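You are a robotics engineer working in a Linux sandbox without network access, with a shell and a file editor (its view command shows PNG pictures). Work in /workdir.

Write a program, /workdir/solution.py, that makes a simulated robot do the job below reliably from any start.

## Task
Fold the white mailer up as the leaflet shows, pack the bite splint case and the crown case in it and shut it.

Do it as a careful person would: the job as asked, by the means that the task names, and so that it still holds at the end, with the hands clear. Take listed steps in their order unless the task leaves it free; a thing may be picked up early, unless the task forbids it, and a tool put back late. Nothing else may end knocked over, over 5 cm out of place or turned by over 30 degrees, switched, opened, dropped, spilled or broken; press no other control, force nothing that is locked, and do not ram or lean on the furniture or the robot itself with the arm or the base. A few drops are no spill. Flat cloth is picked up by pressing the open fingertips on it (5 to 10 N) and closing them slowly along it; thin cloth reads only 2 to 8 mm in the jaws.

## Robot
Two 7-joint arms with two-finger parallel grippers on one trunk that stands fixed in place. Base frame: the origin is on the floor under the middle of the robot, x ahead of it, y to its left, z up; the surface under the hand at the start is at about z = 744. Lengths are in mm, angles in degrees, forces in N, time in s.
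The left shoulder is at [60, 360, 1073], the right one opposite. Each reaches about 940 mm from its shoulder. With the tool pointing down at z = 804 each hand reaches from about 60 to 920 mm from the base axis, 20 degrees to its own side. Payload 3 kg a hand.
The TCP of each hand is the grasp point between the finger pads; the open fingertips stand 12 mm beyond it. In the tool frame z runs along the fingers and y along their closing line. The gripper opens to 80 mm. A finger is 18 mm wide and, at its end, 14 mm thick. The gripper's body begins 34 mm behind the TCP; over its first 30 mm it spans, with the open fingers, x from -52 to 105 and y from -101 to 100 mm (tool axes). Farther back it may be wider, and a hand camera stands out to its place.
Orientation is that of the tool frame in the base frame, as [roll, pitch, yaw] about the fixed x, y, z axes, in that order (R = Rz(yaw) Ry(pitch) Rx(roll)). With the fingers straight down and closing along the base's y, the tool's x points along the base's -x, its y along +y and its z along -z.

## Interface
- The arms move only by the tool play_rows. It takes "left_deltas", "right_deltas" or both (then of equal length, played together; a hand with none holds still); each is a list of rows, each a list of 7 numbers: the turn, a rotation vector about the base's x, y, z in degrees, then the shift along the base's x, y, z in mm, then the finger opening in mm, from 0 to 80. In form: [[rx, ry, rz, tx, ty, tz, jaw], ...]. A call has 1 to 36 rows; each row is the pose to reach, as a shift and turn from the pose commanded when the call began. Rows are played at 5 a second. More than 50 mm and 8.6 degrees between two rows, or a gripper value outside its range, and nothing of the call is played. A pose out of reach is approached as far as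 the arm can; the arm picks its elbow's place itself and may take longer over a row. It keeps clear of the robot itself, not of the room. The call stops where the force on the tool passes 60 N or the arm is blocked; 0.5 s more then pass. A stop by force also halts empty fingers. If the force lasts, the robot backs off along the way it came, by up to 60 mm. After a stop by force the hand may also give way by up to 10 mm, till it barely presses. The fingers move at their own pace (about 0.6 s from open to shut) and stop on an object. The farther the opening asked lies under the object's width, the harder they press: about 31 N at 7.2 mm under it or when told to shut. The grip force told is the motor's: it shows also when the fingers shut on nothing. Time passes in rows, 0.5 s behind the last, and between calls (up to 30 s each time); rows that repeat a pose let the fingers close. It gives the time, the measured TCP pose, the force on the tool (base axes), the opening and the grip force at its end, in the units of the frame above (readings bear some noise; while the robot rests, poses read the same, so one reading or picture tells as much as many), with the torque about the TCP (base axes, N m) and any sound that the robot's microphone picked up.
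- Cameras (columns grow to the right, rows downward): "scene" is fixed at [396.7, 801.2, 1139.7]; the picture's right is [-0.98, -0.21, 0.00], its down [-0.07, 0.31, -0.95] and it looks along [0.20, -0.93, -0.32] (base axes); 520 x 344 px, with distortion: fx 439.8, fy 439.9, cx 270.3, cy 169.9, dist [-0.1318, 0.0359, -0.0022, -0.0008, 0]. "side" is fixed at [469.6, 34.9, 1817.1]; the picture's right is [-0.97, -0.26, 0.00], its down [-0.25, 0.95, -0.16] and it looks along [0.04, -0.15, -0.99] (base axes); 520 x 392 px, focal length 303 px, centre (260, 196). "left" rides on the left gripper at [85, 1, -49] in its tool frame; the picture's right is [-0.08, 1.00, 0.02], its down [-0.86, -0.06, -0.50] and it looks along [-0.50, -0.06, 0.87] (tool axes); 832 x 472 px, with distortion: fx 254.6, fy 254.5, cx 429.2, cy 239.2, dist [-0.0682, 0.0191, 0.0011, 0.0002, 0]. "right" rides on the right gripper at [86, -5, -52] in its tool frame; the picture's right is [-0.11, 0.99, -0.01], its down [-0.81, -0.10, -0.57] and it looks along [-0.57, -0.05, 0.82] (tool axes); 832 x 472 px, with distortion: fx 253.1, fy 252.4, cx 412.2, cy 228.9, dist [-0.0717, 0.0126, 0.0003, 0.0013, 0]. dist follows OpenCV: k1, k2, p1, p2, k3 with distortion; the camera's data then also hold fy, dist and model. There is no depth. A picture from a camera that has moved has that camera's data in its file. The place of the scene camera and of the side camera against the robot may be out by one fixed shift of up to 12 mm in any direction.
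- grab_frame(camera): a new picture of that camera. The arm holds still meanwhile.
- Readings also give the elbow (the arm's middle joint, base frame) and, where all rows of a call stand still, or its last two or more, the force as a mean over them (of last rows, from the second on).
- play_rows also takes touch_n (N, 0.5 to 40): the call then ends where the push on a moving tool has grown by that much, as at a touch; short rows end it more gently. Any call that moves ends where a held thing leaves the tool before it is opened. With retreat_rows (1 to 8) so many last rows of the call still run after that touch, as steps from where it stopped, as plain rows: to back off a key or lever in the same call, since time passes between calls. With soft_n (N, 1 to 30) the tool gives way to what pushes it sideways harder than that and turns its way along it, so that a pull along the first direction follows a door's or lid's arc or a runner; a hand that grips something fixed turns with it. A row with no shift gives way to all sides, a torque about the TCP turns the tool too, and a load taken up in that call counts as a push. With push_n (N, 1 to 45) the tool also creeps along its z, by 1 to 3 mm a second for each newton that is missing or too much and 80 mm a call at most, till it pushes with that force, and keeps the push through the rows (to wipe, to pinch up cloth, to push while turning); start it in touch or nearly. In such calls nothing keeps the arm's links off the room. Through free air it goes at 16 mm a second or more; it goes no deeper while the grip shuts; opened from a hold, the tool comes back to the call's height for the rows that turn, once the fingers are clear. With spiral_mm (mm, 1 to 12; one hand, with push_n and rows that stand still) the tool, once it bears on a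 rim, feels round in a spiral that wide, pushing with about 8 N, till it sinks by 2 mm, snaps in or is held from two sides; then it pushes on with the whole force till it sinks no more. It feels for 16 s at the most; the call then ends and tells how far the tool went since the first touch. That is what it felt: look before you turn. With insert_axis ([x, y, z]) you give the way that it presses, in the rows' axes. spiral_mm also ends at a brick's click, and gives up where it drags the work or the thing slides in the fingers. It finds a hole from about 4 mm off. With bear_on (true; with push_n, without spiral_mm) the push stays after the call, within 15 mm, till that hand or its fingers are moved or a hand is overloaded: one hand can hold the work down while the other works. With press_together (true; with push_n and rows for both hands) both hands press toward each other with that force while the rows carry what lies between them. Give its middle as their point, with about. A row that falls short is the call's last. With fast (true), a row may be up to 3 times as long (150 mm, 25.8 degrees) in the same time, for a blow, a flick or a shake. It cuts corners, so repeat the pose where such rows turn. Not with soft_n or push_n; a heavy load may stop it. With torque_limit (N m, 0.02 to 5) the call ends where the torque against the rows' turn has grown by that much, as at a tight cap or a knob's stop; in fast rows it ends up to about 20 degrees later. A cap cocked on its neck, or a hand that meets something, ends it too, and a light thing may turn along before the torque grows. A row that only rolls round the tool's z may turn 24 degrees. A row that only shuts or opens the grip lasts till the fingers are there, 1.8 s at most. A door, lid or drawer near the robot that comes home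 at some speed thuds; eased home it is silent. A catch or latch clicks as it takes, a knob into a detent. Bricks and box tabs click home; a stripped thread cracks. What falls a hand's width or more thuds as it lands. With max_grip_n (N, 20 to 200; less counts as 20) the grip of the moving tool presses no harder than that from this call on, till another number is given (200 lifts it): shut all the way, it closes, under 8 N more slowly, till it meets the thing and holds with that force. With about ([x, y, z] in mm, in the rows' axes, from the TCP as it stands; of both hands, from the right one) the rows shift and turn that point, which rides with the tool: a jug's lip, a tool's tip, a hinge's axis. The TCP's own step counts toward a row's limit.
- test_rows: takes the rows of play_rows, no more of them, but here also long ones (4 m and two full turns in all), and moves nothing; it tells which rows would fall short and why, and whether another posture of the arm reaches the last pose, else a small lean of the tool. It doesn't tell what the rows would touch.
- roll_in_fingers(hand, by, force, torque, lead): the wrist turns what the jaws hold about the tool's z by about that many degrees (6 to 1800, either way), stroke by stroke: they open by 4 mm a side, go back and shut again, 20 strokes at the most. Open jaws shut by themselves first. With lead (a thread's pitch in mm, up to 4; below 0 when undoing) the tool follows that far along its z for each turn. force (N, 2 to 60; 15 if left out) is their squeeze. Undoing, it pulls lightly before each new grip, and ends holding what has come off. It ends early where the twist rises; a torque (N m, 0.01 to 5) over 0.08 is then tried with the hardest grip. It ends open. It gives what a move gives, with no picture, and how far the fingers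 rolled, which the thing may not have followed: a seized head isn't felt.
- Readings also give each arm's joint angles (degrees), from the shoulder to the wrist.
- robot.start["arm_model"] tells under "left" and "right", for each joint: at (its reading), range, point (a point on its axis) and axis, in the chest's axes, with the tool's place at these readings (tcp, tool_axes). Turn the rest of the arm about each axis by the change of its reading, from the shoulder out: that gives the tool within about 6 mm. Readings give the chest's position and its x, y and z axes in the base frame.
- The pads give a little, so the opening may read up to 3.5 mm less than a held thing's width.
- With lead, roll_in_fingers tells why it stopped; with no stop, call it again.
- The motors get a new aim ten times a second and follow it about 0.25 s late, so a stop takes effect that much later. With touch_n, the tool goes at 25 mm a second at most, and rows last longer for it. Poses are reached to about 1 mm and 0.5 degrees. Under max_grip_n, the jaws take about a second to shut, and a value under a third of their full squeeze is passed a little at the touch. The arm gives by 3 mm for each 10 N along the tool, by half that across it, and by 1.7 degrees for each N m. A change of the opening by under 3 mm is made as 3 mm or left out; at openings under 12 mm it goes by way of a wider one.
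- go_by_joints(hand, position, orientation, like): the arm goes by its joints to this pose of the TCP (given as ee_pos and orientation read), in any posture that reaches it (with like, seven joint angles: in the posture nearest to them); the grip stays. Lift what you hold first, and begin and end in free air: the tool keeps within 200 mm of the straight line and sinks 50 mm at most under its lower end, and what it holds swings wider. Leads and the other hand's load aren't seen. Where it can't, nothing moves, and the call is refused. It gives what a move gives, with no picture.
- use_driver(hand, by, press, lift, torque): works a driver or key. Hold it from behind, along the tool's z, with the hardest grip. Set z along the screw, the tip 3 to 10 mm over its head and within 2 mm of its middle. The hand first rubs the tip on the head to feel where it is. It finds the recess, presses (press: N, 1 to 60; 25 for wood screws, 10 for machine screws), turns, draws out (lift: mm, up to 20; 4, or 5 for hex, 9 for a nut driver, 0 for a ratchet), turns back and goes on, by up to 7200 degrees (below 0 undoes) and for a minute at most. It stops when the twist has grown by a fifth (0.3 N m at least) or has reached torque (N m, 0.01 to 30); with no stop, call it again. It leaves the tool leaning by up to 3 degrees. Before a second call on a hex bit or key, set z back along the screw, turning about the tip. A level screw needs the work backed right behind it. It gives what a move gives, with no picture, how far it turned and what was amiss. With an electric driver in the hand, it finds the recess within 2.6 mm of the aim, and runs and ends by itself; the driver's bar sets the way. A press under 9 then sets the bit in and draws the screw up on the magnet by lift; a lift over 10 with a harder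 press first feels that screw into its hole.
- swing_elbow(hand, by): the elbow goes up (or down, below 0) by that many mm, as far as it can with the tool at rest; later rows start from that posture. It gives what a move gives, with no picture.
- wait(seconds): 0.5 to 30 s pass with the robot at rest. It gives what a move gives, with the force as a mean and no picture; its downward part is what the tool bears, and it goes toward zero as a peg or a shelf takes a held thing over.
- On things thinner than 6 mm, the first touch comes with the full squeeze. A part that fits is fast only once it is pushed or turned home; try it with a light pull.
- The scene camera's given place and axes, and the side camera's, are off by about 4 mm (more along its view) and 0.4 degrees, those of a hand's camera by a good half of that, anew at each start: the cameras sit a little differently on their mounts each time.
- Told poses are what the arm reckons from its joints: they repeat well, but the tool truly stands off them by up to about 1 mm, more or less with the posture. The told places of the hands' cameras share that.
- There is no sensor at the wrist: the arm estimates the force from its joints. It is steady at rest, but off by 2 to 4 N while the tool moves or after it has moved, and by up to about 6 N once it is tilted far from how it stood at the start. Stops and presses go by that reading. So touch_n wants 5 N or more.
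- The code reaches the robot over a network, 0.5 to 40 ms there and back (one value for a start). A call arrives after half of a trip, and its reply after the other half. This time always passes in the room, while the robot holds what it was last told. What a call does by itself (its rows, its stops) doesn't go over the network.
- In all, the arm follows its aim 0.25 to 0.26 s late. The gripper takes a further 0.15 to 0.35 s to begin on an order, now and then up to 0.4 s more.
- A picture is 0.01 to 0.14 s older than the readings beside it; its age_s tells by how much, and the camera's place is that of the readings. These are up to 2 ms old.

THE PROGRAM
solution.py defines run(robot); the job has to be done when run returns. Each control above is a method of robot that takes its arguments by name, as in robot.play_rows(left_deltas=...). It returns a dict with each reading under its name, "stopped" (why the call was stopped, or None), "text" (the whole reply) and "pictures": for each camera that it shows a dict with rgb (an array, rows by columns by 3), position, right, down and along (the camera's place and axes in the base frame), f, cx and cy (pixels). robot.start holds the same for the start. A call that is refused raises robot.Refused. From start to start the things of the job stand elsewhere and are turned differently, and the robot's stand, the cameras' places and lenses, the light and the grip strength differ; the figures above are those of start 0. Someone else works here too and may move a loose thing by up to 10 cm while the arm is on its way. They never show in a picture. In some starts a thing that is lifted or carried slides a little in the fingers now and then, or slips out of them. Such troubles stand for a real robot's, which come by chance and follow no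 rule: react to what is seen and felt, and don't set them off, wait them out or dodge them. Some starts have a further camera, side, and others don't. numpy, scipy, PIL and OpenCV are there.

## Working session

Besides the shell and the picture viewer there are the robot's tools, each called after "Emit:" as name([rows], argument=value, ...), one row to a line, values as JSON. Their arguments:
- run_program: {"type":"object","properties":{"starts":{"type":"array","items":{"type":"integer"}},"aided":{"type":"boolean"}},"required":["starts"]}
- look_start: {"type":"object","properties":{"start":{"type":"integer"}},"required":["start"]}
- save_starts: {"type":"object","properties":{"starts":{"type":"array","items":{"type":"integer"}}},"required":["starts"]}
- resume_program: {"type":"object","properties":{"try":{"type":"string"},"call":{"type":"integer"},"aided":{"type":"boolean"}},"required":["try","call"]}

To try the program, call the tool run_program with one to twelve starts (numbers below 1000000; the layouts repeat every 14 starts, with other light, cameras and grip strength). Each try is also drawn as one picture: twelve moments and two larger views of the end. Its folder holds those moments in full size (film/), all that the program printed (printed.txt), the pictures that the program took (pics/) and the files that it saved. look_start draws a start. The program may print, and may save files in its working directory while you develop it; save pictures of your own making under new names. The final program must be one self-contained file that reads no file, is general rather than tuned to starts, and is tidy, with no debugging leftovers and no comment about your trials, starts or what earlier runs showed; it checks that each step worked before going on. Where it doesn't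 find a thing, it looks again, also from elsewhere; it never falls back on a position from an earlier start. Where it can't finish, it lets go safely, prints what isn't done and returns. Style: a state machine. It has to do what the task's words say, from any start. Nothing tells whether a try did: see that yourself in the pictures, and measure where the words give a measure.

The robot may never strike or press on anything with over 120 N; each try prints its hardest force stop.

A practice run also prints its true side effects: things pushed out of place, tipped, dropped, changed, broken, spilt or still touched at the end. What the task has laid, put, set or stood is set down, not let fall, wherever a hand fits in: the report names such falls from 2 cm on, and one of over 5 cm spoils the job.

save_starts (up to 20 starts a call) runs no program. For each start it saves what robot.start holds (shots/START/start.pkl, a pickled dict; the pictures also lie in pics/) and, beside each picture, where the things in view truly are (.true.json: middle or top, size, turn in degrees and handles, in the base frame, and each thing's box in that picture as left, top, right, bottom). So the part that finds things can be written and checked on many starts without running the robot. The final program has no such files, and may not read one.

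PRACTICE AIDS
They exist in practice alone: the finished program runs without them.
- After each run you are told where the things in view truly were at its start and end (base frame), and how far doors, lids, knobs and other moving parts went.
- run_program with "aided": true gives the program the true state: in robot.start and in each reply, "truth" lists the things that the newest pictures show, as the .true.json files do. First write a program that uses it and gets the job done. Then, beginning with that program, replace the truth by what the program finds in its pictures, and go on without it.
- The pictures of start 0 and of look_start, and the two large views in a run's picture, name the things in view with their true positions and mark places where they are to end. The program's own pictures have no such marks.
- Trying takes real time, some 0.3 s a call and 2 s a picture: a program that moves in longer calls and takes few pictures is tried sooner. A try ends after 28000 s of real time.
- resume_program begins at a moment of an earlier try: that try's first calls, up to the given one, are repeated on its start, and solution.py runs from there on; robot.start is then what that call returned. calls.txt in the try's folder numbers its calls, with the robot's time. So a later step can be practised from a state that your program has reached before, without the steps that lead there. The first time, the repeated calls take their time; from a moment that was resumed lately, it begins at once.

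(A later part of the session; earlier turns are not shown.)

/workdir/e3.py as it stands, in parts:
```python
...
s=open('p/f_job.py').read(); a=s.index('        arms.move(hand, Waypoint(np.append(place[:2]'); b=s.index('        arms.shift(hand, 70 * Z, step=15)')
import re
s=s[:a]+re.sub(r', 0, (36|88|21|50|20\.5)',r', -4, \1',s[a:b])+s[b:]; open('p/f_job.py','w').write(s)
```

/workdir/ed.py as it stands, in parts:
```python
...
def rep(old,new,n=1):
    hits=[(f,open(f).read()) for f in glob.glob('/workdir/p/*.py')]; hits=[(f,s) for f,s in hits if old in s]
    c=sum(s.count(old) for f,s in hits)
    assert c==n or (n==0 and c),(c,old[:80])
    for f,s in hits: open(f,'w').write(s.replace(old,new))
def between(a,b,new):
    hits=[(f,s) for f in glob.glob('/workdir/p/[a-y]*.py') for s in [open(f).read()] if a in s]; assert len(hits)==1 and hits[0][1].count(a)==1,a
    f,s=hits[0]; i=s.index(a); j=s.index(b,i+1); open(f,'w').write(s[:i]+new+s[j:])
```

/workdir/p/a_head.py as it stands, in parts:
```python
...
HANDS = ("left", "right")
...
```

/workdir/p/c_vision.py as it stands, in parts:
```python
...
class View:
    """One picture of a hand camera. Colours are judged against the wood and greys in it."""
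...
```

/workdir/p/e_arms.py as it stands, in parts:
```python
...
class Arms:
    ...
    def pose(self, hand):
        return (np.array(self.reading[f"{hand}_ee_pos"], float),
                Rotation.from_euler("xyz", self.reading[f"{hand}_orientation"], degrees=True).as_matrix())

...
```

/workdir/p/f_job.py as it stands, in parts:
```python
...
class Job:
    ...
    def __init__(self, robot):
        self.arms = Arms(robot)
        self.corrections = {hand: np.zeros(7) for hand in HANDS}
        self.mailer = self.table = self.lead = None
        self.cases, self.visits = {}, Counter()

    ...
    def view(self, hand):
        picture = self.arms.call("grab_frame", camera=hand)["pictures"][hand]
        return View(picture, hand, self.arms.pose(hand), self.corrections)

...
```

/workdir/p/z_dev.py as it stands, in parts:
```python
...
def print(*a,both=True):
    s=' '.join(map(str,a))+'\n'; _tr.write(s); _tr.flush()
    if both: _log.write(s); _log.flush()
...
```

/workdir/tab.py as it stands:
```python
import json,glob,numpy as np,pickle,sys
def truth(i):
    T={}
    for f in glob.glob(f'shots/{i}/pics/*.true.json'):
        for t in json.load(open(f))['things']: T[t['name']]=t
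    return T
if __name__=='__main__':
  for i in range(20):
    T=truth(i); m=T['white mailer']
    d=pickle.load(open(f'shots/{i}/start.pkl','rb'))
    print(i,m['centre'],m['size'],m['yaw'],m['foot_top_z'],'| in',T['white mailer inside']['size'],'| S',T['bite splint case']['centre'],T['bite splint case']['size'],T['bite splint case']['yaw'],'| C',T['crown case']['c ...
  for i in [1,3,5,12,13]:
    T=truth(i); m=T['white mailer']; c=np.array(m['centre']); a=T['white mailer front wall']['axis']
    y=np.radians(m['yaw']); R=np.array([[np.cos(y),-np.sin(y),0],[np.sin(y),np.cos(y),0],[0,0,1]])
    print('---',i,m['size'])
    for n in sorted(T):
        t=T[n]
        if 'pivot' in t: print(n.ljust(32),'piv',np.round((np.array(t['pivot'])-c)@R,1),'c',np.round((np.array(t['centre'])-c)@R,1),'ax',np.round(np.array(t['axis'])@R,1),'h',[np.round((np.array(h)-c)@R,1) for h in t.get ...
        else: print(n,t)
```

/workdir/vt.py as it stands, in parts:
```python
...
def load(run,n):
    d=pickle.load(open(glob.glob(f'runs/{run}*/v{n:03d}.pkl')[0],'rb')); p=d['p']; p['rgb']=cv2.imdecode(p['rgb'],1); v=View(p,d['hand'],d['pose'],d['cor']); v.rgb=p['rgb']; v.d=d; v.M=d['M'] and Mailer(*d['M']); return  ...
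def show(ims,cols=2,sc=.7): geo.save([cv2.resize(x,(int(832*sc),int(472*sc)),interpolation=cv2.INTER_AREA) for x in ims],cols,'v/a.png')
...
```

```bash
cd /workdir && cat p/c_vision.py && cat vt.py cs.py
```

```text
# ---------------------------------------------------------------- seeing

TABLE_ABOUT = 744
LENS_SPREAD = np.array([2.5, 2.5, 2.5, 0.25, 0.25, 0.25, 0.5])  # shift, turn, edge blur in pixels


class View:
    """One picture of a hand camera. Colours are judged against the wood and greys in it."""

    def __init__(self, picture, hand, tool_pose, corrections):
        self.hand, self.corrections = hand, corrections
        self.place = np.array(picture["position"], float)
        self.axes = np.array([picture[k] for k in ("right", "down", "along")], float)
        self.focal = np.array([picture["f"], picture.get("fy", picture["f"])], float)
        self.centre = np.array([picture["cx"], picture["cy"]], float)
        self.distortion = np.array(picture.get("dist", np.zeros(5)), float)
        tcp, tool_axes = tool_pose
        self.finger_side = np.cross(tcp + tool_axes @ [11, 0, 15] - self.place, tool_axes[:, 1])

        red, green, blue = cv2.split(np.log(cv2.GaussianBlur(np.float32(picture["rgb"]), (0, 0), 0.7) + 6))
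        self.light, warmth = np.exp(green) + np.exp(blue), red - blue
        grey, wood = np.percentile(warmth, [10, 90])
        wood = max(wood, grey + 0.5)
        for _ in range(4):
            warm = warmth > (grey + wood) / 2
            if warm.any():
                grey, wood = np.median(warmth[~warm]), np.median(warmth[warm])
        self.warmth = (warmth - grey) / np.float32(wood - grey)  # 0 on card, 1 on wood
        self.wood = np.clip(self.warmth * 2.5 - 0.6, 0, 1)
        redness = red - green + 0.3 * warmth
        self.colours = {"bite splint case": redness - np.median(redness[warm]) > 0.22,
                        "crown case": warmth - grey < -0.3}

    def project(self, points, correction=None):
        correction = self.corrections[self.hand] if correction is None else correction
        seen = ((points - self.place) @ self.axes.T - correction[:3]) @ turn(correction[3:6], 1)
        x, y = (seen[..., k] / np.maximum(seen[..., 2], 1) for k in (0, 1))
        k1, k2, p1, p2, k3 = self.distortion
        r2 = np.minimum(x * x + y * y, 9)
        radial = 1 + r2 * (k1 + r2 * (k2 + r2 * k3)) + 2 * (p1 * y + p2 * x)
        return np.stack([x * radial + p2 * r2, y * radial + p1 * r2], axis=-1) * self.focal + self.centre

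    def on_level(self, pixels, z):
        """The points at height z that these pixels show."""
        correction = self.corrections[self.hand]
        ideal = cv2.undistortPoints(((pixels - self.centre) / self.focal).reshape(-1, 1, 2),
                                    np.eye(3), self.distortion).reshape(-1, 2)
        rays = np.column_stack([ideal, np.ones(len(ideal))]) @ turn(correction[3:6], -1) @ self.axes
        place = self.place + correction[:3] @ self.axes
        return place + rays * (z - place[2]) / np.minimum(rays[:, 2:], -0.05)

    @staticmethod
    def read(image, pixels):
        """The image's values at these pixels; nan outside it."""
        return ndimage.map_coordinates(image, [pixels[..., 1], pixels[..., 0]], order=1, cval=np.nan)

    def cover(self, mailer, panels):
        """An image that is 1 where these panels show."""
        image = np.zeros(self.wood.shape, np.float32)
        for panel in panels:
            corners = np.vstack([mailer.folded(panel, PANELS[panel][3], z) for z in (0, CARD)])
            pixels = self.project(mailer.to_base(corners)).clip(-1e4, 1e4)
            cv2.fillConvexPoly(image, cv2.convexHull(np.int32(pixels.round())), 1)
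        return image

    def misfit(self, mailer, table):
        """How much of the table on both sides of the mailer shows, or is hidden, against expectation."""
        points = mailer.to_base(grid(np.arange(-330, 331, 3), np.arange(-60, 91, 3), 0))
        hidden = self.read(self.cover(mailer, PANELS), self.project(points))
        return np.nansum(np.abs(hidden - (self.read(self.warmth, self.project(points)) < 0.65)) * (table.margin(points) > 5))

    def wood_at(self, points):
        """1 where the table's wood shows at a point, 0 where it doesn't, nan where out of sight."""
        wood = self.read(self.wood, self.project(points))
        return np.where((points - self.place) @ self.finger_side > 0, np.nan, wood)


def outline_score(views, inner, outer):
    """Wood should show just outside the card's edges, and never inside them."""
    return sum(np.nansum(view.wood_at(outer) - 2 * view.wood_at(inner), axis=-1) for view in views)


def search(mailer, views, panels, shifts, turns, band):
    """The best of all poses that these shifts and turns give."""
    inner, outer = (mailer.rims(panels, 3 * band + 8, out) for out in (-band, band))
    shifts, best = shifts.reshape(-1, 1, 3), (-np.inf, None)
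    for angle in turns:
        trial = Mailer(mailer.origin, wrap(mailer.yaw + angle), mailer.angles)
        scores = outline_score(views, trial.to_base(inner) + shifts, trial.to_base(outer) + shifts)
        if scores.max() > best[0]:
            trial.origin += shifts[scores.argmax(), 0]
            best = scores.max(), trial
    return best[1]


def match_edges(mailer, view, panels, reach):
    """Pair points of the mailer's outline with the card-to-wood edges within reach of them.

    Gives the points, the edges' pixels, their outward directions and the pixels per mm.
    """
    def pixels(**shift):
        return view.project(mailer.to_base(mailer.rims(panels, 5, **shift)))

    middle = pixels()
    way = unit(pixels(along=1) - middle)
    out = np.column_stack([way[:, 1], -way[:, 0]])
    out *= np.sign(np.sum((pixels(out=1) - middle) * out, axis=1, keepdims=True))
    top_shows = np.sum((pixels(z=CARD) - middle) * out, axis=1, keepdims=True) > 0
    points = np.where(top_shows, mailer.rims(panels, 5, z=CARD), mailer.rims(panels, 5, z=0))
    sight = mailer.to_base(points) - view.place
    edge, scale = view.project(mailer.to_base(points)), view.focal[0] / np.maximum(sight @ view.axes[2], 1)

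    free = (view.read(view.cover(mailer, PANELS), edge + out * (2 + 3 * scale[:, None])) < 0.1) & (sight @ view.finger_side < 0)
    steps = np.arange(-reach, reach + 0.1, 0.5) * scale[:, None]

    def profile(image, shift):
        return view.read(image, edge[:, None] + out[:, None] * (steps + shift)[..., None])

    # Upright card takes on some of the wood's colour, so the edge is placed by brightness.
    card, wood = np.minimum(profile(view.warmth, -3), profile(view.warmth, -1.5)), profile(view.warmth, 3)
    drop = np.nan_to_num(profile(view.light, -1) - profile(view.light, 1))
    edges = (drop == ndimage.maximum_filter1d(drop, 3, mode="constant", cval=np.inf)) & (drop > 0.1 * profile(view.light, 1))
    edges &= (wood > np.maximum(0.55, card + 0.2)) & (np.abs(card - 0.2) < 0.5)
    rows = np.flatnonzero(free & edges.any(axis=1))
    nearest = np.where(edges, np.abs(steps), np.inf)[rows].argmin(axis=1)
    return points[rows], edge[rows] + out[rows] * steps[rows, nearest, None], out[rows], scale[rows]


def refine(mailer, views, panels, height=False, lenses=False):
    """Fit the pose to the edges; if asked, also the table's height or the cameras' mounting errors.

    Gives the fitted mailer and the length of outline that agrees with it.
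    """
    corrections = views[0].corrections
    free = np.array([True, True, height, True] + [lenses] * 14)

    def unpack(values):
        state = np.concatenate([mailer.origin, [mailer.yaw], *(corrections[hand] for hand in HANDS)])
        state[free] += values
        return Mailer(state[:3], state[3], mailer.angles), dict(zip(HANDS, state[4:].reshape(2, 7)))

    def misses(values):
        trial, lens = unpack(values)
        gaps = [(np.sum((view.project(trial.to_base(points), lens[view.hand]) - edge) * out, axis=1)
                 + lens[view.hand][6]) / scale for view, (points, edge, out, scale) in zip(views, matches)]
        return np.concatenate([0.01 * values, *(lens[hand] / LENS_SPREAD for hand in HANDS), *gaps])

    for reach in (10, 6, 3, 3):
        matches = [match_edges(mailer, view, panels, reach) for view in views]
        fit = least_squares(misses, np.zeros(free.sum()), loss="soft_l1", f_scale=reach / 4, diff_step=1e-3)
        mailer, lens = unpack(fit.x)
        corrections.update(lens)
    return mailer, 5 * np.sum(np.abs(fit.fun[free.sum() + 14:]) < 1.5)


def find_blank(views):
    """The flat blank, wherever it lies on the table, with the table's height."""
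    mailer = Mailer([0, 0, TABLE_ABOUT], 0)
    anywhere = grid(np.arange(420, 900, 14), np.arange(-500, 501, 14), 0)
    mailer = search(mailer, views, PANELS, anywhere, range(0, 360, 8), band=14)
    nearby = grid(np.arange(-15, 16, 5), np.arange(-15, 16, 5), 0)
    mailer = search(mailer, views, PANELS, np.array([nearby + z * Z for z in range(-24, 25, 8)]),
                    range(-6, 7, 2), band=6)
    mailer, agreeing = refine(mailer, views, PANELS, height=True)
    if agreeing < 700:
        raise Trouble("the flat mailer is not to be seen")
    return mailer


def crease_angle(mailer, views, panel, candidates):
    """The bend of a panel's crease that agrees best with the pictures."""
    carried = [panel]
    for name, (parent, *_) in PANELS.items():
        if parent in carried:
            carried.append(name)
    inner, outer = (np.array([mailer.to_base(mailer.bent(panel, angle).rims(carried, 4, out)) for angle in candidates])
                    for out in (-4, 4))
    scores, others = 0, [name for name in PANELS if name not in carried]
    for view in views:
        clear = view.read(view.cover(mailer, others), view.project((inner + outer) / 2)) < 0.5
        scores += np.nansum(clear * (view.wood_at(outer) - 2 * view.wood_at(inner)), axis=-1)
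    return float(np.median(np.array(candidates)[scores > scores.max() - 1]))


Case = namedtuple("Case", "place yaw length width")
CASE_SIZES = {"bite splint case": (78, 54, 20.5), "crown case": (50, 50, 18)}


def find_case(name, views, table, raised=0.0):
    """The patch of the case's colour on the table that has most nearly the case's size, or None."""
    length, width, height = CASE_SIZES[name]
    found = []
    for view in views:
        patches = cv2.morphologyEx(np.uint8(view.colours[name]), cv2.MORPH_OPEN, np.ones((3, 3), np.uint8))
        patches = cv2.morphologyEx(patches, cv2.MORPH_CLOSE, np.ones((15, 15), np.uint8))
        for contour in cv2.findContours(patches, cv2.RETR_EXTERNAL, cv2.CHAIN_APPROX_SIMPLE)[0]:
            if cv2.contourArea(contour) < 100:
                continue
            outline = cv2.convexHull(contour)[:, 0]
            # A block's footprint is what its outline covers both at its foot and at its top.
            area, footprint = cv2.intersectConvexConvex(*(
                cv2.convexHull(np.float32(view.on_level(outline, table.height + raised + z)[:, :2])) for z in (0, height)))
            if area < 500:
                continue
            middle, sides, yaw = cv2.minAreaRect(footprint)
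            case = Case(np.array([*middle, table.height]), yaw + 90 * (sides[0] < sides[1]), max(sides), min(sides))
            misfit = np.abs(np.log([case.length / length, case.width / width])).sum()
            if misfit < 0.6 and table.margin(case.place) > -10:
                found.append((misfit + np.linalg.norm(case.place - view.place) / 1000, case))
    return min(found, key=lambda item: item[0])[1] if found else None


class Table:
    """The table's outline and height, and what stands on it besides the things of the job."""

    CELL = 8

    def __init__(self, views, mailer):
        self.height = mailer.origin[2]
        self.cells = grid(np.arange(280, 1120, self.CELL), np.arange(-800, 801, self.CELL), self.height)
        seen = np.array([view.wood_at(self.cells) for view in views])
        self.bare = np.sign((seen > 0.5).sum(axis=0) - 1.1 * (seen < 0.5).sum(axis=0))
        self.bare[outside_by(self.cells, mailer.to_base(BLANK)) < 10] = 0
        self.outline = max((self.rectangle(yaw) for yaw in range(-35, 36)), key=lambda fit: fit[0])[1]
        self.distances = None

    def rectangle(self, yaw):
        """The rectangle so turned that holds the most wood and the least else; its far side is out of reach."""
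        within = self.cells[..., 0] < 950
        x, y, _ = (self.cells[within] @ turn(Z, yaw)).T
        xs, ys = np.arange(0, 1400, 4), np.arange(-1200, 1200, 4)
        beyond = np.histogram2d(x, y, (xs, ys), weights=self.bare[within])[0][::-1].cumsum(axis=0)[::-1].cumsum(axis=1)
        gain = beyond - np.minimum.accumulate(beyond, axis=1) + 0.01 * xs[:-1, None]
        near, left = np.unravel_index(gain.argmax(), gain.shape)
        right = left - beyond[near, left::-1].argmin()
        return gain.max(), np.array(list(product((xs[near], xs[-1]), ys[[left + 1, right + 1]], (0,)))) @ turn(Z, -yaw)

    def note_obstacles(self, cases):
        taken = (self.bare < 0) & (self.margin(self.cells) > 20)
        for case in cases:
            taken &= np.linalg.norm(self.cells - case.place, axis=-1) > case.length / 2 + 25
        self.distances = ndimage.distance_transform_edt(~ndimage.binary_opening(taken, np.ones((3, 3)))) * self.CELL

    def margin(self, points):
        """How far inside the table's edge the points lie."""
        return -outside_by(points, self.outline)

    def room(self, points):
        """How far the points lie from the nearest obstacle."""
        index = np.moveaxis((points - self.cells[0, 0])[..., :2] / self.CELL, -1, 0)
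        return ndimage.map_coordinates(self.distances, index, order=1, mode="nearest")


import pickle,time,sys,glob
exec(''.join(open(f).read() for f in sorted(glob.glob('p/[a-f]_*.py'))))
from tab import truth
np.set_printoptions(precision=1,suppress=True,linewidth=200)
def startviews(i):
    d=pickle.load(open(f'shots/{i}/start.pkl','rb')); cor={h:np.zeros(7) for h in HANDS}
    V=[View(d['pictures'][h],h,(np.array(d[h+'_ee_pos']),Rotation.from_euler('xyz',d[h+'_orientation'],degrees=True).as_matrix()),cor) for h in HANDS]
    for v in V: v.rgb=np.asarray(d['pictures'][v.hand]['rgb'])
    return V
import geo
def load(run,n):
    d=pickle.load(open(glob.glob(f'runs/{run}*/v{n:03d}.pkl')[0],'rb')); p=d['p']; p['rgb']=cv2.imdecode(p['rgb'],1); v=View(p,d['hand'],d['pose'],d['cor']); v.rgb=p['rgb']; v.d=d; v.M=d['M'] and Mailer(*d['M']); return v
def show(ims,cols=2,sc=.7): geo.save([cv2.resize(x,(int(832*sc),int(472*sc)),interpolation=cv2.INTER_AREA) for x in ims],cols,'v/a.png')
def trueM(v):
    T=v.d['truth']; m=T['white mailer']; A=dict(v.M.angles)
    for k in PANELS:
        n='white mailer '+k.replace('wing','lid wing')
        if n in v.d['fresh']: A[k]=T[n]['now']
    return Mailer(np.array(m['centre'],float)-[0,0,1.5],m['yaw'],A)
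def draw(v,M,panels=None,z=2,box=None,reach=6):
    c=v.project(M.to_base([0,0,50])); im=cv2.resize(v.rgb,None,fx=z,fy=z,interpolation=cv2.INTER_CUBIC)
    P=lambda q: tuple(np.int32((q+.5)*z).tolist())
    for pn,(*_,co) in PANELS.items():
        for q in v.project(M.to_base(M.rims([pn],6))): cv2.circle(im,P(q),1,(0,0,255),-1)
    if panels:
        for q in match_edges(M,v,panels,reach)[1]: cv2.circle(im,P(q),2,(255,0,0),-1)
    x0=int(np.clip(c[0]*z-416,0,832*z-832)); y0=int(np.clip(c[1]*z-236,0,472*z-472)); return im[y0:y0+472,x0:x0+832]
import sys,glob,pickle,numpy as np
for f in sorted(glob.glob(f'runs/{sys.argv[1]}/v*.pkl')):
    d=pickle.load(open(f,'rb')); T=d['truth']
    if d['state'] not in sys.argv[2:]: continue
    m=T['white mailer']; y=np.radians(m['yaw']); R=np.array([[np.cos(y),-np.sin(y),0],[np.sin(y),np.cos(y),0],[0,0,1]])
    print(f[-8:-4],*[f"{n[:5]} {((np.array(T[n]['centre'])-m['centre'])@R).round()[:2]} {T[n]['size']}" for n in ('bite splint case','crown case')])
```

```bash
cd /workdir && ls runs/064_start3/v*.pkl | tr '\n' ' ' && cat > /tmp/a.py <<'E'
from vt import *
ims=[]
for n in (351,353,355,357):
    v=load('064_start3',n); im=v.rgb.copy(); m=v.colours['bite splint case']; 
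    e=cv2.morphologyEx(np.uint8(m),cv2.MORPH_GRADIENT,np.ones((3,3),np.uint8))>0
    im[e]=(0,255,0); ims.append(im); print(n,m.sum())
show(ims)
E
PYTHONPATH=. python /tmp/a.py
```

```text
runs/064_start3/v312.pkl runs/064_start3/v313.pkl runs/064_start3/v317.pkl runs/064_start3/v319.pkl runs/064_start3/v321.pkl runs/064_start3/v335.pkl runs/064_start3/v336.pkl runs/064_start3/v344.pkl runs/064_start3/v345.pkl runs/064_start3/v349.pkl runs/064_start3/v351.pkl runs/064_start3/v353.pkl runs/064_start3/v355.pkl runs/064_start3/v357.pkl runs/064_start3/v359.pkl runs/064_start3/v361.pkl runs/064_start3/v363.pkl runs/064_start3/v365.pkl runs/064_start3/v377.pkl runs/064_start3/v378.pkl runs/064_start3/v382.pkl runs/064_start3/v384.pkl runs/064_start3/v386.pkl runs/064_start3/v397.pkl runs/064_start3/v398.pkl runs/064_start3/v401.pkl runs/064_start3/v407.pkl runs/064_start3/v408.pkl runs/064_start3/v411.pkl runs/064_start3/v426.pkl runs/064_start3/v427.pkl runs/064_start3/v430.pkl Traceback (most recent call last):
  File "/tmp/a.py", line 1, in <module>
    from vt import *
  File "/workdir/vt.py", line 2, in <module>
    exec(''.join(open(f).read() for f in sorted(glob.glob('p/[a-f]_*.py'))))
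    ~~~~^^^^^^^^^^^^^^^^^^^^^^^^^^^^^^^^^^^^^^^^^^^^^^^^^^^^^^^^^^^^^^^^^^^^
  File "<string>", line 15, in <module>
ModuleNotFoundError: No module named 'cv2'
```

View /workdir/v/a.png

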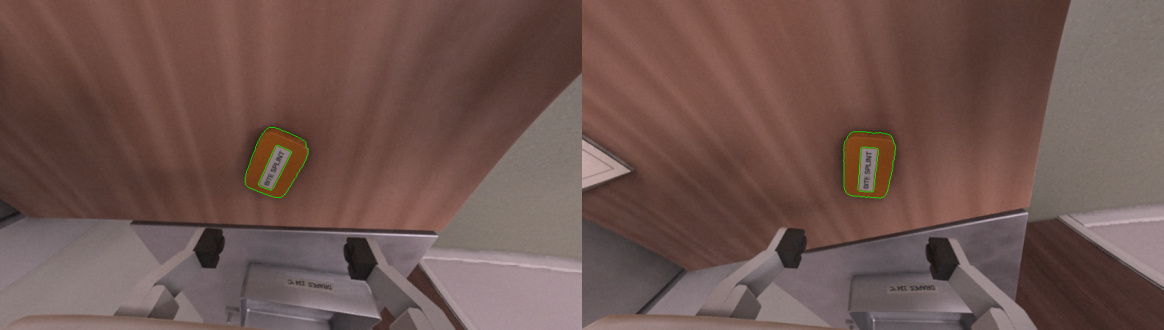

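```bash
cd /workdir && echo $PYTHONPATH; PYTHONPATH=.:$PYTHONPATH python /tmp/a.py
```

```text
351 4782
353 0
355 3599
357 0
```

View /workdir/v/a.png

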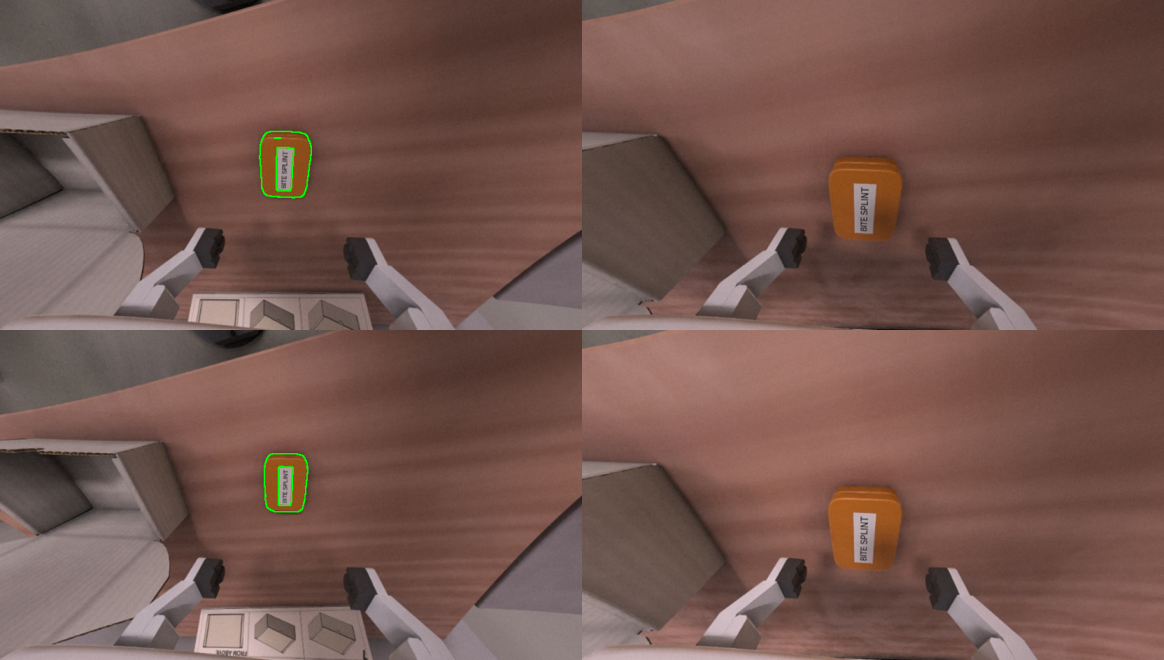

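```bash
cd /workdir && cat > /tmp/a.py <<'E'
from vt import *
import os
def lev(rgb):
    red, green, blue = cv2.split(np.log(cv2.GaussianBlur(np.float32(rgb), (0, 0), 0.7)[::3,::3] + 6))
    warmth=red-blue
    grey, wood = np.percentile(warmth, [10, 90]); wood = max(wood, grey + 0.5)
    for _ in range(4):
        warm = warmth > (grey + wood) / 2
        if warm.any(): grey, wood = np.median(warmth[~warm]), np.median(warmth[warm])
    redness = red - green + 0.3 * warmth
    return grey,wood,warm.mean(),np.median(redness[warm]),np.percentile(warmth,2)
for r in sorted(glob.glob('runs/06[0-4]*'))+sorted(glob.glob('runs/05[6-9]*')):
    for h in HANDS:
        A=[]
        for f in sorted(glob.glob(r+'/v*.pkl')):
            d=pickle.load(open(f,'rb'))
            if d['hand']==h: A.append(lev(cv2.imdecode(d['p']['rgb'],1)))
        if len(A)<8: continue
        A=np.array(A); print(os.path.basename(r),h[0],len(A),' '.join('%s %.2f/%.2f/%.2f'%(n,*np.percentile(A[:,k],[0,50,100])) for k,n in enumerate(['g','w','fr','red','p2'])))
E
python /tmp/a.py
```

```text
060_start12 l 47 g 0.07/0.10/0.12 w 0.51/0.52/0.53 fr 0.13/0.28/0.75 red 0.39/0.40/0.40 p2 -0.20/0.01/0.07
060_start12 r 51 g 0.10/0.11/0.13 w 0.53/0.54/0.57 fr 0.16/0.25/0.64 red 0.32/0.34/0.36 p2 0.02/0.02/0.04
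060_start13 l 44 g 0.07/0.10/0.12 w 0.47/0.52/0.53 fr 0.18/0.31/0.89 red 0.35/0.38/0.39 p2 -0.06/0.02/0.06
060_start13 r 31 g 0.14/0.15/0.16 w 0.57/0.60/0.60 fr 0.14/0.28/0.41 red 0.47/0.49/0.50 p2 0.06/0.06/0.09
060_start8 l 44 g 0.10/0.11/0.12 w 0.65/0.67/0.69 fr 0.18/0.26/0.63 red 0.51/0.53/0.54 p2 -0.14/0.03/0.07
060_start8 r 42 g 0.10/0.12/0.13 w 0.61/0.69/0.70 fr 0.18/0.27/0.63 red 0.54/0.60/0.61 p2 0.01/0.03/0.07
060_start9 l 38 g 0.06/0.07/0.10 w 0.64/0.67/0.68 fr 0.16/0.31/0.78 red 0.32/0.34/0.34 p2 -0.03/-0.01/0.02
060_start9 r 38 g 0.14/0.15/0.15 w 0.64/0.68/0.70 fr 0.19/0.31/0.74 red 0.41/0.43/0.44 p2 -0.53/0.07/0.08
061_start13 l 8 g 0.07/0.11/0.11 w 0.51/0.51/0.53 fr 0.35/0.36/0.58 red 0.37/0.38/0.39 p2 -0.00/0.02/0.02
061_start13 r 11 g 0.16/0.17/0.19 w 0.57/0.58/0.60 fr 0.29/0.36/0.69 red 0.47/0.48/0.49 p2 0.06/0.09/0.09
062_start11 l 36 g 0.13/0.17/0.18 w 0.72/0.76/0.77 fr 0.18/0.29/0.59 red 0.45/0.47/0.47 p2 -0.84/0.08/0.11
062_start11 r 40 g 0.14/0.15/0.22 w 0.74/0.80/0.81 fr 0.11/0.26/0.71 red 0.46/0.49/0.50 p2 0.06/0.07/0.13
062_start26 l 45 g -0.06/-0.05/-0.04 w 0.51/0.53/0.54 fr 0.13/0.26/0.70 red 0.43/0.45/0.46 p2 -0.19/-0.13/-0.10
062_start26 r 48 g 0.01/0.02/0.06 w 0.58/0.60/0.63 fr 0.15/0.24/0.58 red 0.46/0.48/0.50 p2 -0.36/-0.05/-0.03
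062_start27 l 49 g 0.25/0.26/0.33 w 1.17/1.24/1.28 fr 0.13/0.20/0.76 red 0.71/0.74/0.75 p2 -0.02/0.19/0.23
062_start27 r 46 g 0.10/0.11/0.15 w 0.98/1.07/1.09 fr 0.11/0.21/0.57 red 0.43/0.46/0.47 p2 0.03/0.04/0.05
062_start3 l 38 g 0.09/0.12/0.14 w 0.46/0.48/0.49 fr 0.13/0.30/0.79 red 0.49/0.50/0.51 p2 0.03/0.03/0.08
062_start3 r 38 g 0.14/0.15/0.16 w 0.56/0.57/0.58 fr 0.14/0.25/0.62 red 0.45/0.46/0.47 p2 0.05/0.05/0.09
063_start3 l 26 g 0.09/0.13/0.14 w 0.46/0.47/0.49 fr 0.31/0.42/0.79 red 0.49/0.50/0.51 p2 0.04/0.04/0.06
063_start3 r 12 g 0.15/0.15/0.15 w 0.57/0.57/0.57 fr 0.26/0.29/0.32 red 0.46/0.47/0.47 p2 0.05/0.05/0.05
064_start3 l 25 g 0.09/0.13/0.45 w 0.46/0.48/1.43 fr 0.02/0.41/0.79 red 0.49/0.50/1.00 p2 0.04/0.05/0.08
058_start6 l 28 g 0.15/0.16/0.19 w 0.72/0.73/0.74 fr 0.23/0.27/0.34 red 0.47/0.47/0.48 p2 0.09/0.09/0.10
058_start6 r 19 g 0.17/0.18/0.18 w 0.73/0.74/0.75 fr 0.26/0.33/0.38 red 0.50/0.50/0.51 p2 0.10/0.10/0.11
059_start6 l 8 g 0.15/0.16/0.18 w 0.73/0.73/0.73 fr 0.25/0.26/0.27 red 0.47/0.47/0.47 p2 0.09/0.09/0.10
```

```bash
cd /workdir && cat p/z_dev.py ed.py && cat p/e_arms.py
```

```text
# ======== development layer (not part of the final program)
import pickle as _pk, sys as _sys, json as _js, builtins as _bi, traceback as _tb
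_log=open('log.txt','w'); _tr=open('trace.txt','w'); D=dict(truth={},n=0,job=None,pic=0,fresh=set())
def print(*a,both=True):
    s=' '.join(map(str,a))+'\n'; _tr.write(s); _tr.flush()
    if both: _log.write(s); _log.flush()
SH={'front wall':'F','back wall':'B','lid':'lid','tuck flap':'tuck','left lid wing':'Lw','right lid wing':'Rw','left front ear':'LFe','right front ear':'RFe','left back ear':'LBe','right back ear':'RBe','left outer wall':'Lo','left wall top':'Lt','left inner wall':'Li','right outer wall':'Ro','right wall top':'Rt','right inner wall':'Ri'}
def _f(v,n=1): return ','.join(f'{x:.{n}f}' for x in v)
def _angles():
    T=D['truth']; return ' '.join(f"{v}={T['white mailer '+k]['now']:.0f}" for k,v in SH.items() if 'white mailer '+k in D['fresh'] and abs(T['white mailer '+k]['now'])>1.5 and (abs(T['white mailer '+k]['now']-90)>1.5 or v in('lid','tuck','Lw','Rw')))
def _err():
    M=D['job'].mailer; m=D['truth'].get('white mailer')
    if M is None or m is None or 'white mailer' not in D['fresh']: return ''
    return f"@{_f(M.from_base(np.array(m['centre']))-[0,0,1.5])} y{wrap(m['yaw']-M.yaw):.1f}"+(f" TILT{m['tilt']}" if m['tilt'] else '')
def _wrap(cls,name):
    def deco(f):
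        old=getattr(cls,name)
        def new(s,*a,**k): return f(old,s,*a,**k)
        new.__name__=name; setattr(cls,name,new)
    return deco
@_wrap(Arms,'call')
def _(old,s,control,**k):
    r=old(s,control,**k); D['n']+=1
    if r.get('truth'): D['truth'].update({t['name']:t for t in r['truth']}); D['fresh']={t['name'] for t in r['truth']}
    K=tuple(h+x for h in HANDS for x in ('_ee_pos','_orientation','_contact_force','_mean force','_still pressing','_torque','_width','_finger_force','_joint angles','_elbow',' joints allow'))+('time_s','chest','stops so far')
    if control!='grab_frame':
        fr=_sys._getframe()
        while fr and not isinstance(fr.f_locals.get('self'),Job): fr=fr.f_back
        where=f'{fr.f_code.co_name}:{fr.f_lineno}' if fr else '?'
        for l in r['text'].split('\n'):
            if l and not l.startswith(K): print('  NOTE',D['n'],where,l[:170],both='touch_n' not in k or 'reach' in l or 'held' in l)
        M=D['job'].mailer
        if M: print(' ',D['n'],where,*[f"|{h[0]} {_f(M.from_base(s.tip(h)))} F {_f(s.force(h)@M.axes,0)} w{s.width(h):.1f} e{_f(np.array(s.reading[h+'_elbow'])[1:]*[-SIDE[h],1],0)} j{_f(np.array(s.reading[h+'_joint angles'])[[0,2]],0)}" for h in HANDS if h+'_deltas' in k or k.get('hand')==h or control=='wait' and k['seconds']>1 or np.linalg.norm(s.force(h))>8],'|',_angles(),_err(),both=False)
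    return r
@_wrap(Job,'view')
def _(old,s,hand):
    r=s.arms.call('grab_frame',camera=hand); p=r['pictures'][hand]; M=s.mailer
    _pk.dump(dict(p={**p,'rgb':cv2.imencode('.png',np.asarray(p['rgb']))[1]},hand=hand,pose=s.arms.pose(hand),cor=dict(s.corrections),truth=dict(D['truth']),fresh=D['fresh'],state=D.get('state'),M=M and (M.origin,M.yaw,M.angles)),open(f"v{D['n']:03d}.pkl",'wb'))
    return View(p,hand,s.arms.pose(hand),s.corrections)
_refine=refine
def refine(*a,**k):
    r=_refine(*a,**k); D['agree']=r[1]; return r
@_wrap(Job,'look')
def _(old,s,*a,**k):
    M=s.mailer
    try: return old(s,*a,**k)
    finally: print('  look',D['n'],'moved',_f(M.from_base(s.mailer.origin)[:2]),f'{wrap(s.mailer.yaw-M.yaw):.1f}','L',D.get('agree'),_err(),_angles())
@_wrap(Job,'measure')
def _(old,s,v,panel,*a):
    r=old(s,v,panel,*a); t=D['truth'].get('white mailer '+panel.replace('wing','lid wing')); print('  measure',panel,r,t and t['now'],both=bool(not t or abs(r-t['now'])>5)); return r
@_wrap(Job,'likeliest')
def _(old,s,views,P,shapes):
    r=old(s,views,P,shapes)
    print('  shape',P[0],r,[int(sum(v.misfit(Mailer(s.mailer.origin,s.mailer.yaw,s.mailer.angles|dict(zip(P,a))),s.table) for v in views)) for a in shapes.values()],_angles(),both=r not in('flat','rolled')); return r
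_find_case=find_case
def find_case(name,*a):
    c=_find_case(name,*a); t=D['truth'].get(name)
    if c and t: print('  case',name[:5],'err',_f(c.place[:2]-t['centre'][:2]),f"y{wrap(c.yaw-t['yaw'],90):.0f}",_f(np.array([c.length,c.width])-t['size'][:2]),both=bool(np.linalg.norm(c.place[:2]-t['centre'][:2])>5))
    else: print('  case',name[:5],c and _f(c.place),both=not c)
    return c
_plan=plan_layout
def plan_layout(*a):
    p=_plan(*a); print('  plan',f'{p.cost:.0f}',_f(p.poses[-1].origin,0),'from',_f(p.poses[0].origin,0),round(p.poses[0].yaw),_err(),{k[:5]:_f(v[:2],0) for k,v in p.parking.items()}); return p
class _Stop(Exception): pass
def _state(old,s):
    D['state']=old.__name__; M=s.mailer
    print('==',old.__name__,'call',D['n'],f"t{s.arms.reading['time_s']:.0f}")
    _pk.dump(dict(state=old.__name__,n=D['n'],M=M and (M.origin.tolist(),float(M.yaw),M.angles),cor={h:v.tolist() for h,v in s.corrections.items()},table=s.table and (float(s.table.height),s.table.outline.tolist()),told={h:(t.place.tolist(),t.axes.tolist(),float(t.jaw)) for h,t in s.arms.told.items()},cases={k:(c.place.tolist(),*map(float,c[1:])) for k,c in s.cases.items()},extra={k:v for k,v in vars(s).items() if isinstance(v,(str,int,float))}),open(f"s{D['n']:03d}.pkl",'wb'))
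    if old.__name__==STOP: raise _Stop
    return old(s)
for _n in 'survey arrange calibrate crease_ears raise_front_wall raise_back_wall roll_first_side roll_second_side pack crease_wings crease_tuck_flap shut inspect'.split():
    if hasattr(Job,_n): _wrap(Job,_n)(_state)
def run(robot):
    j=D['job']=Job(robot)
    if robot.start.get('truth'): D['truth']={t['name']:t for t in robot.start['truth']}
    if RESUME:
        R=RESUME; D['n']=R['n']; j.mailer=R['M'] and Mailer(*R['M']); j.corrections.update({h:np.array(v) for h,v in R['cor'].items()})
        if R['table']: j.table=Table.__new__(Table); j.table.height=R['table'][0]; j.table.outline=np.array(R['table'][1])
        j.arms.told={h:Waypoint(np.array(t[0]),np.array(t[1]),t[2]) for h,t in R['told'].items()}
        j.cases={k:Case(np.array(c[0]),*c[1:]) for k,c in R['cases'].items()}; vars(j).update(R['extra'])
        def first(): del j.survey; return getattr(j,R['state'])
        j.survey=first
    try: j.run()
    except _Stop: pass
    except Exception: print(_tb.format_exc())
    M=j.mailer; T=D['truth']
    if M: print('END',f"t{j.arms.reading['time_s']:.0f}",_angles(),*[f"{n[:5]} {_f(M.from_base(np.array(T[n]['centre'])),0)} y{wrap(T[n]['yaw']-M.yaw,90):.0f}" for n in CASES if n in T])
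import glob
def rep(old,new,n=1):
    hits=[(f,open(f).read()) for f in glob.glob('/workdir/p/*.py')]; hits=[(f,s) for f,s in hits if old in s]
    c=sum(s.count(old) for f,s in hits)
    assert c==n or (n==0 and c),(c,old[:80])
    for f,s in hits: open(f,'w').write(s.replace(old,new))
def between(a,b,new):
    hits=[(f,s) for f in glob.glob('/workdir/p/[a-y]*.py') for s in [open(f).read()] if a in s]; assert len(hits)==1 and hits[0][1].count(a)==1,a
    f,s=hits[0]; i=s.index(a); j=s.index(b,i+1); open(f,'w').write(s[:i]+new+s[j:])
# ---------------------------------------------------------------- moving

Waypoint = namedtuple("Waypoint", "place axes jaw", defaults=(None, None, None))  # None: as it is
STAY = Waypoint()
TIP = (0, 0, 12)  # between the fingertips, in the tool's frame
FINGERS_DOWN = np.array([[0, -1, 0], [-1, 0, 0], [0, 0, -1]])  # in the mailer's frame, camera at the front
ELBOW_UP = [10, -1.5, 2, 139, 0, 42.5, -33]


def poser(frame, hand):
    """A maker of waypoints in the mailer's frame. They are written for the right hand and mirrored for the left.

    The tool's point goes to x, y, z. The hand spins about the vertical, then its wrist leans
    outward and tilts toward the lid.
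    """
    s = SIDE[hand]

    def at(x, y, z, jaw=None, spin=0, lean=0, tilt=0, point=TIP):
        axes = frame.axes @ turn(X, -tilt) @ turn(Y, s * lean) @ turn(Z, s * spin) @ FINGERS_DOWN
        return Waypoint(frame.to_base([s * x, y, z]) - axes @ np.multiply(point, [1, s, 1]), axes, jaw)

    return at


class Arms:
    """Plays waypoints as rows and keeps track of what the arms were last told."""

    def __init__(self, robot):
        self.robot, self.reading, self.clicks = robot, robot.start, 0
        self.carrying, self.bearing = None, {}
        self.told = {hand: Waypoint(*self.pose(hand), np.clip(self.width(hand), 0, 80)) for hand in HANDS}

    def call(self, control, **arguments):
        try:
            reply = getattr(self.robot, control)(**arguments)
        except self.robot.Refused as refusal:
            raise Trouble(f"the robot refused: {refusal}") from refusal
        if "left_ee_pos" in reply:
            self.reading = reply
        self.clicks += str(reply.get("heard")).count("click")
        return reply

    def pose(self, hand):
        return (np.array(self.reading[f"{hand}_ee_pos"], float),
                Rotation.from_euler("xyz", self.reading[f"{hand}_orientation"], degrees=True).as_matrix())

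    def tip(self, hand):
        place, axes = self.pose(hand)
        return place + axes @ TIP

    def width(self, hand):
        return self.reading[f"{hand}_width"]

    def force(self, hand):
        return np.array(self.reading[f"{hand}_contact_force"], float)

    def take_over(self, hand, loaded=False):
        """Go on from the measured pose; a loaded arm was told to be farther in than it is."""
        place, axes = self.pose(hand)
        if loaded:
            place -= axes @ (self.force(hand) @ axes * [0.17, 0.17, 0.33])
        self.told[hand] = Waypoint(place, axes, self.told[hand].jaw)

    def rows(self, hand, waypoints, step, swing):
        """Split the way into rows. In long steps the jaws go at once, in short ones along with the hand."""
        rows, last = [], self.told[hand]
        for waypoint in waypoints:
            goal = Waypoint(*(old if new is None else new for old, new in zip(last, waypoint)))
            twist = Rotation.from_matrix(goal.axes @ last.axes.T).as_rotvec(degrees=True)
            count = int(np.ceil(max(1, np.linalg.norm(goal.place - last.place) / step, np.linalg.norm(twist) / swing)))
            rows += [Waypoint(last.place + (goal.place - last.place) * part, turn(twist, part) @ last.axes,
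                              goal.jaw if step > 8 else last.jaw + (goal.jaw - last.jaw) * part)
                     for part in np.arange(1, count + 1) / count]
            last = goal
        return rows

    def delta(self, hand, row):
        twist = Rotation.from_matrix(row.axes @ self.told[hand].axes.T).as_rotvec(degrees=True)
        return [float(value) for value in (*twist, *(row.place - self.told[hand].place), np.clip(row.jaw, 0, 80))]

    def move_together(self, ways, step=40, swing=8, patience=2, **options):
        """Move the hands along their waypoints. Tells whether a touch that was asked for ended it."""
        rows = {hand: self.rows(hand, waypoints, step, swing) for hand, waypoints in ways.items()}
        count, done = max(map(len, rows.values())), 0
        rows = {hand: way + way[-1:] * (count - len(way)) for hand, way in rows.items()}
        self.bearing = {hand: newtons for hand, newtons in self.bearing.items() if hand not in ways}
        while done < count:
            deltas = {f"{hand}_deltas": [self.delta(hand, row) for row in way[done:done + 36]]
                      for hand, way in rows.items()}
            reply = self.call("play_rows", **deltas, **options)
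            reason = reply["stopped"]
            if reason:
                self.recover(rows, reason)
                if "as was asked" in reason:
                    return True
                if self.carrying and "held thing left" in reason:
                    self.carrying = None
                    raise Trouble("the case has slipped out of the fingers")
                if not patience:
                    raise Trouble(reason)
                # A jolt, or card sliding out of a pinch, stops the arm too: go on with the remaining rows.
                done = min(done + int(reason.split("row ")[1].split()[0]) - 1, count - 1)
                rest = {hand: way[done:] for hand, way in rows.items()}
                return self.move_together(rest, patience=patience - 1, **options)
            done = min(done + 36, count)
            self.told.update({hand: way[done - 1] for hand, way in rows.items()})
            for hand, way in rows.items():
                if "push_n" in options:
                    self.take_over(hand, loaded=True)
                elif f"{hand} hand out of reach" in reply["text"]:
                    self.take_over(hand)
                    if np.linalg.norm(self.told[hand].place - way[done - 1].place) > 6:
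                        raise Trouble(f"the {hand} arm does not get there")
        return False

    def recover(self, hands, reason):
        """After a stop the arms stay where they are, and an overload has ended a lasting push."""
        for hand in hands:
            self.take_over(hand)
        if "passed its limit" in reason:
            for hand, newtons in self.bearing.items():
                self.take_over(hand)
                self.bear_on(hand, newtons)

    def move(self, hand, *waypoints, **options):
        return self.move_together({hand: waypoints}, **options)

    def shift(self, hand, by, **options):
        return self.move(hand, Waypoint(self.told[hand].place + by), **options)

    def jaws(self, hand, opening, **options):
        self.move(hand, Waypoint(jaw=opening), **options)

    def push(self, hand, newtons, rows=5, **options):
        self.move(hand, *[STAY] * rows, push_n=newtons, **options)

    def bear_on(self, hand, newtons):
        """Push, and go on pushing while the other hand works."""
        self.push(hand, newtons, bear_on=True)
        self.bearing = {hand: newtons}

    def ease_off(self, hand, clear=8):
        """End a push by drawing back slowly."""
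        place, axes = self.pose(hand)
        self.take_over(hand, loaded=True)
        self.move(hand, Waypoint(place - clear * axes[:, 2]), step=3)
        self.take_over(hand)

    def wait(self, seconds):
        self.call("wait", seconds=seconds)

    def raise_elbow(self, hand):
        """Undo the twist that the arm gathers over time; it would lead the elbow down or toward the other arm."""
        place, axes, _ = self.told[hand]
        if np.abs(np.subtract(self.reading[f"{hand}_joint angles"], ELBOW_UP)[[0, 2]]).max() > 25:
            with suppress(Trouble):
                self.call("go_by_joints", hand=hand, position=place.tolist(), like=ELBOW_UP,
                          orientation=Rotation.from_matrix(axes).as_euler("xyz", degrees=True).tolist())
            self.wait(0.5)
        self.take_over(hand)
```

```bash
cd /workdir && cat > /tmp/e.py <<'E'
from ed import *
rep('''    """One picture of a hand camera. Colours are judged against the wood and greys in it."""

    def __init__(self, picture, hand, tool_pose, corrections):''','''    """One picture of a hand camera.

    Colours are judged against the wood and the greys in it, which are told apart as in that
    camera's first picture.
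    """

    def __init__(self, picture, hand, tool_pose, corrections, levels):''')
between('''        grey, wood = np.percentile(warmth, [10, 90])''','''                        "crown case": warmth - grey < -0.3}''','''        redness = red - green + 0.3 * warmth
        coldest, warmest = np.percentile(warmth, [10, 90])
        grey, wood, wood_redness = levels.get(hand, (coldest, max(warmest, coldest + 0.5), 0.5))
        for _ in range(4):
            warm = warmth > (grey + wood) / 2
            if 0.05 < warm.mean() < 0.95:
                grey, wood, wood_redness = np.median(warmth[~warm]), np.median(warmth[warm]), np.median(redness[warm])
        levels.setdefault(hand, (grey, wood, wood_redness))
        self.warmth = (warmth - grey) / np.float32(wood - grey)  # 0 on card, 1 on wood
        self.wood = np.clip(self.warmth * 2.5 - 0.6, 0, 1)
        self.colours = {"bite splint case": redness - wood_redness > 0.22,
''')
rep("return View(picture, hand, self.arms.pose(hand), self.corrections)","return View(picture, hand, self.arms.pose(hand), self.corrections, self.colour_levels)")
rep("self.cases, self.visits = {}, Counter()","self.cases, self.colour_levels, self.visits = {}, {}, Counter()")
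rep("return View(p,hand,s.arms.pose(hand),s.corrections)","return View(p,hand,s.arms.pose(hand),s.corrections,s.colour_levels)")
E
python /tmp/e.py && sed -i "s/as_matrix()),cor) for h in HANDS\]/as_matrix()),cor,{}) for h in HANDS]/; s/v=View(p,d\['hand'\],d\['pose'\],d\['cor'\])/v=View(p,d['hand'],d['pose'],d['cor'],LEV.setdefault(run,{}))/; s/^import geo/import geo; LEV={}/" vt.py && cat > /tmp/a.py <<'E'
from vt import *
for n in (349,351,353,355,357):
    v=load('064_start3',n); print(n,v.colours['bite splint case'].sum())
E
python /tmp/a.py && ./mk
```

```text
349 2705
351 4782
353 8848
355 3599
357 8836
```

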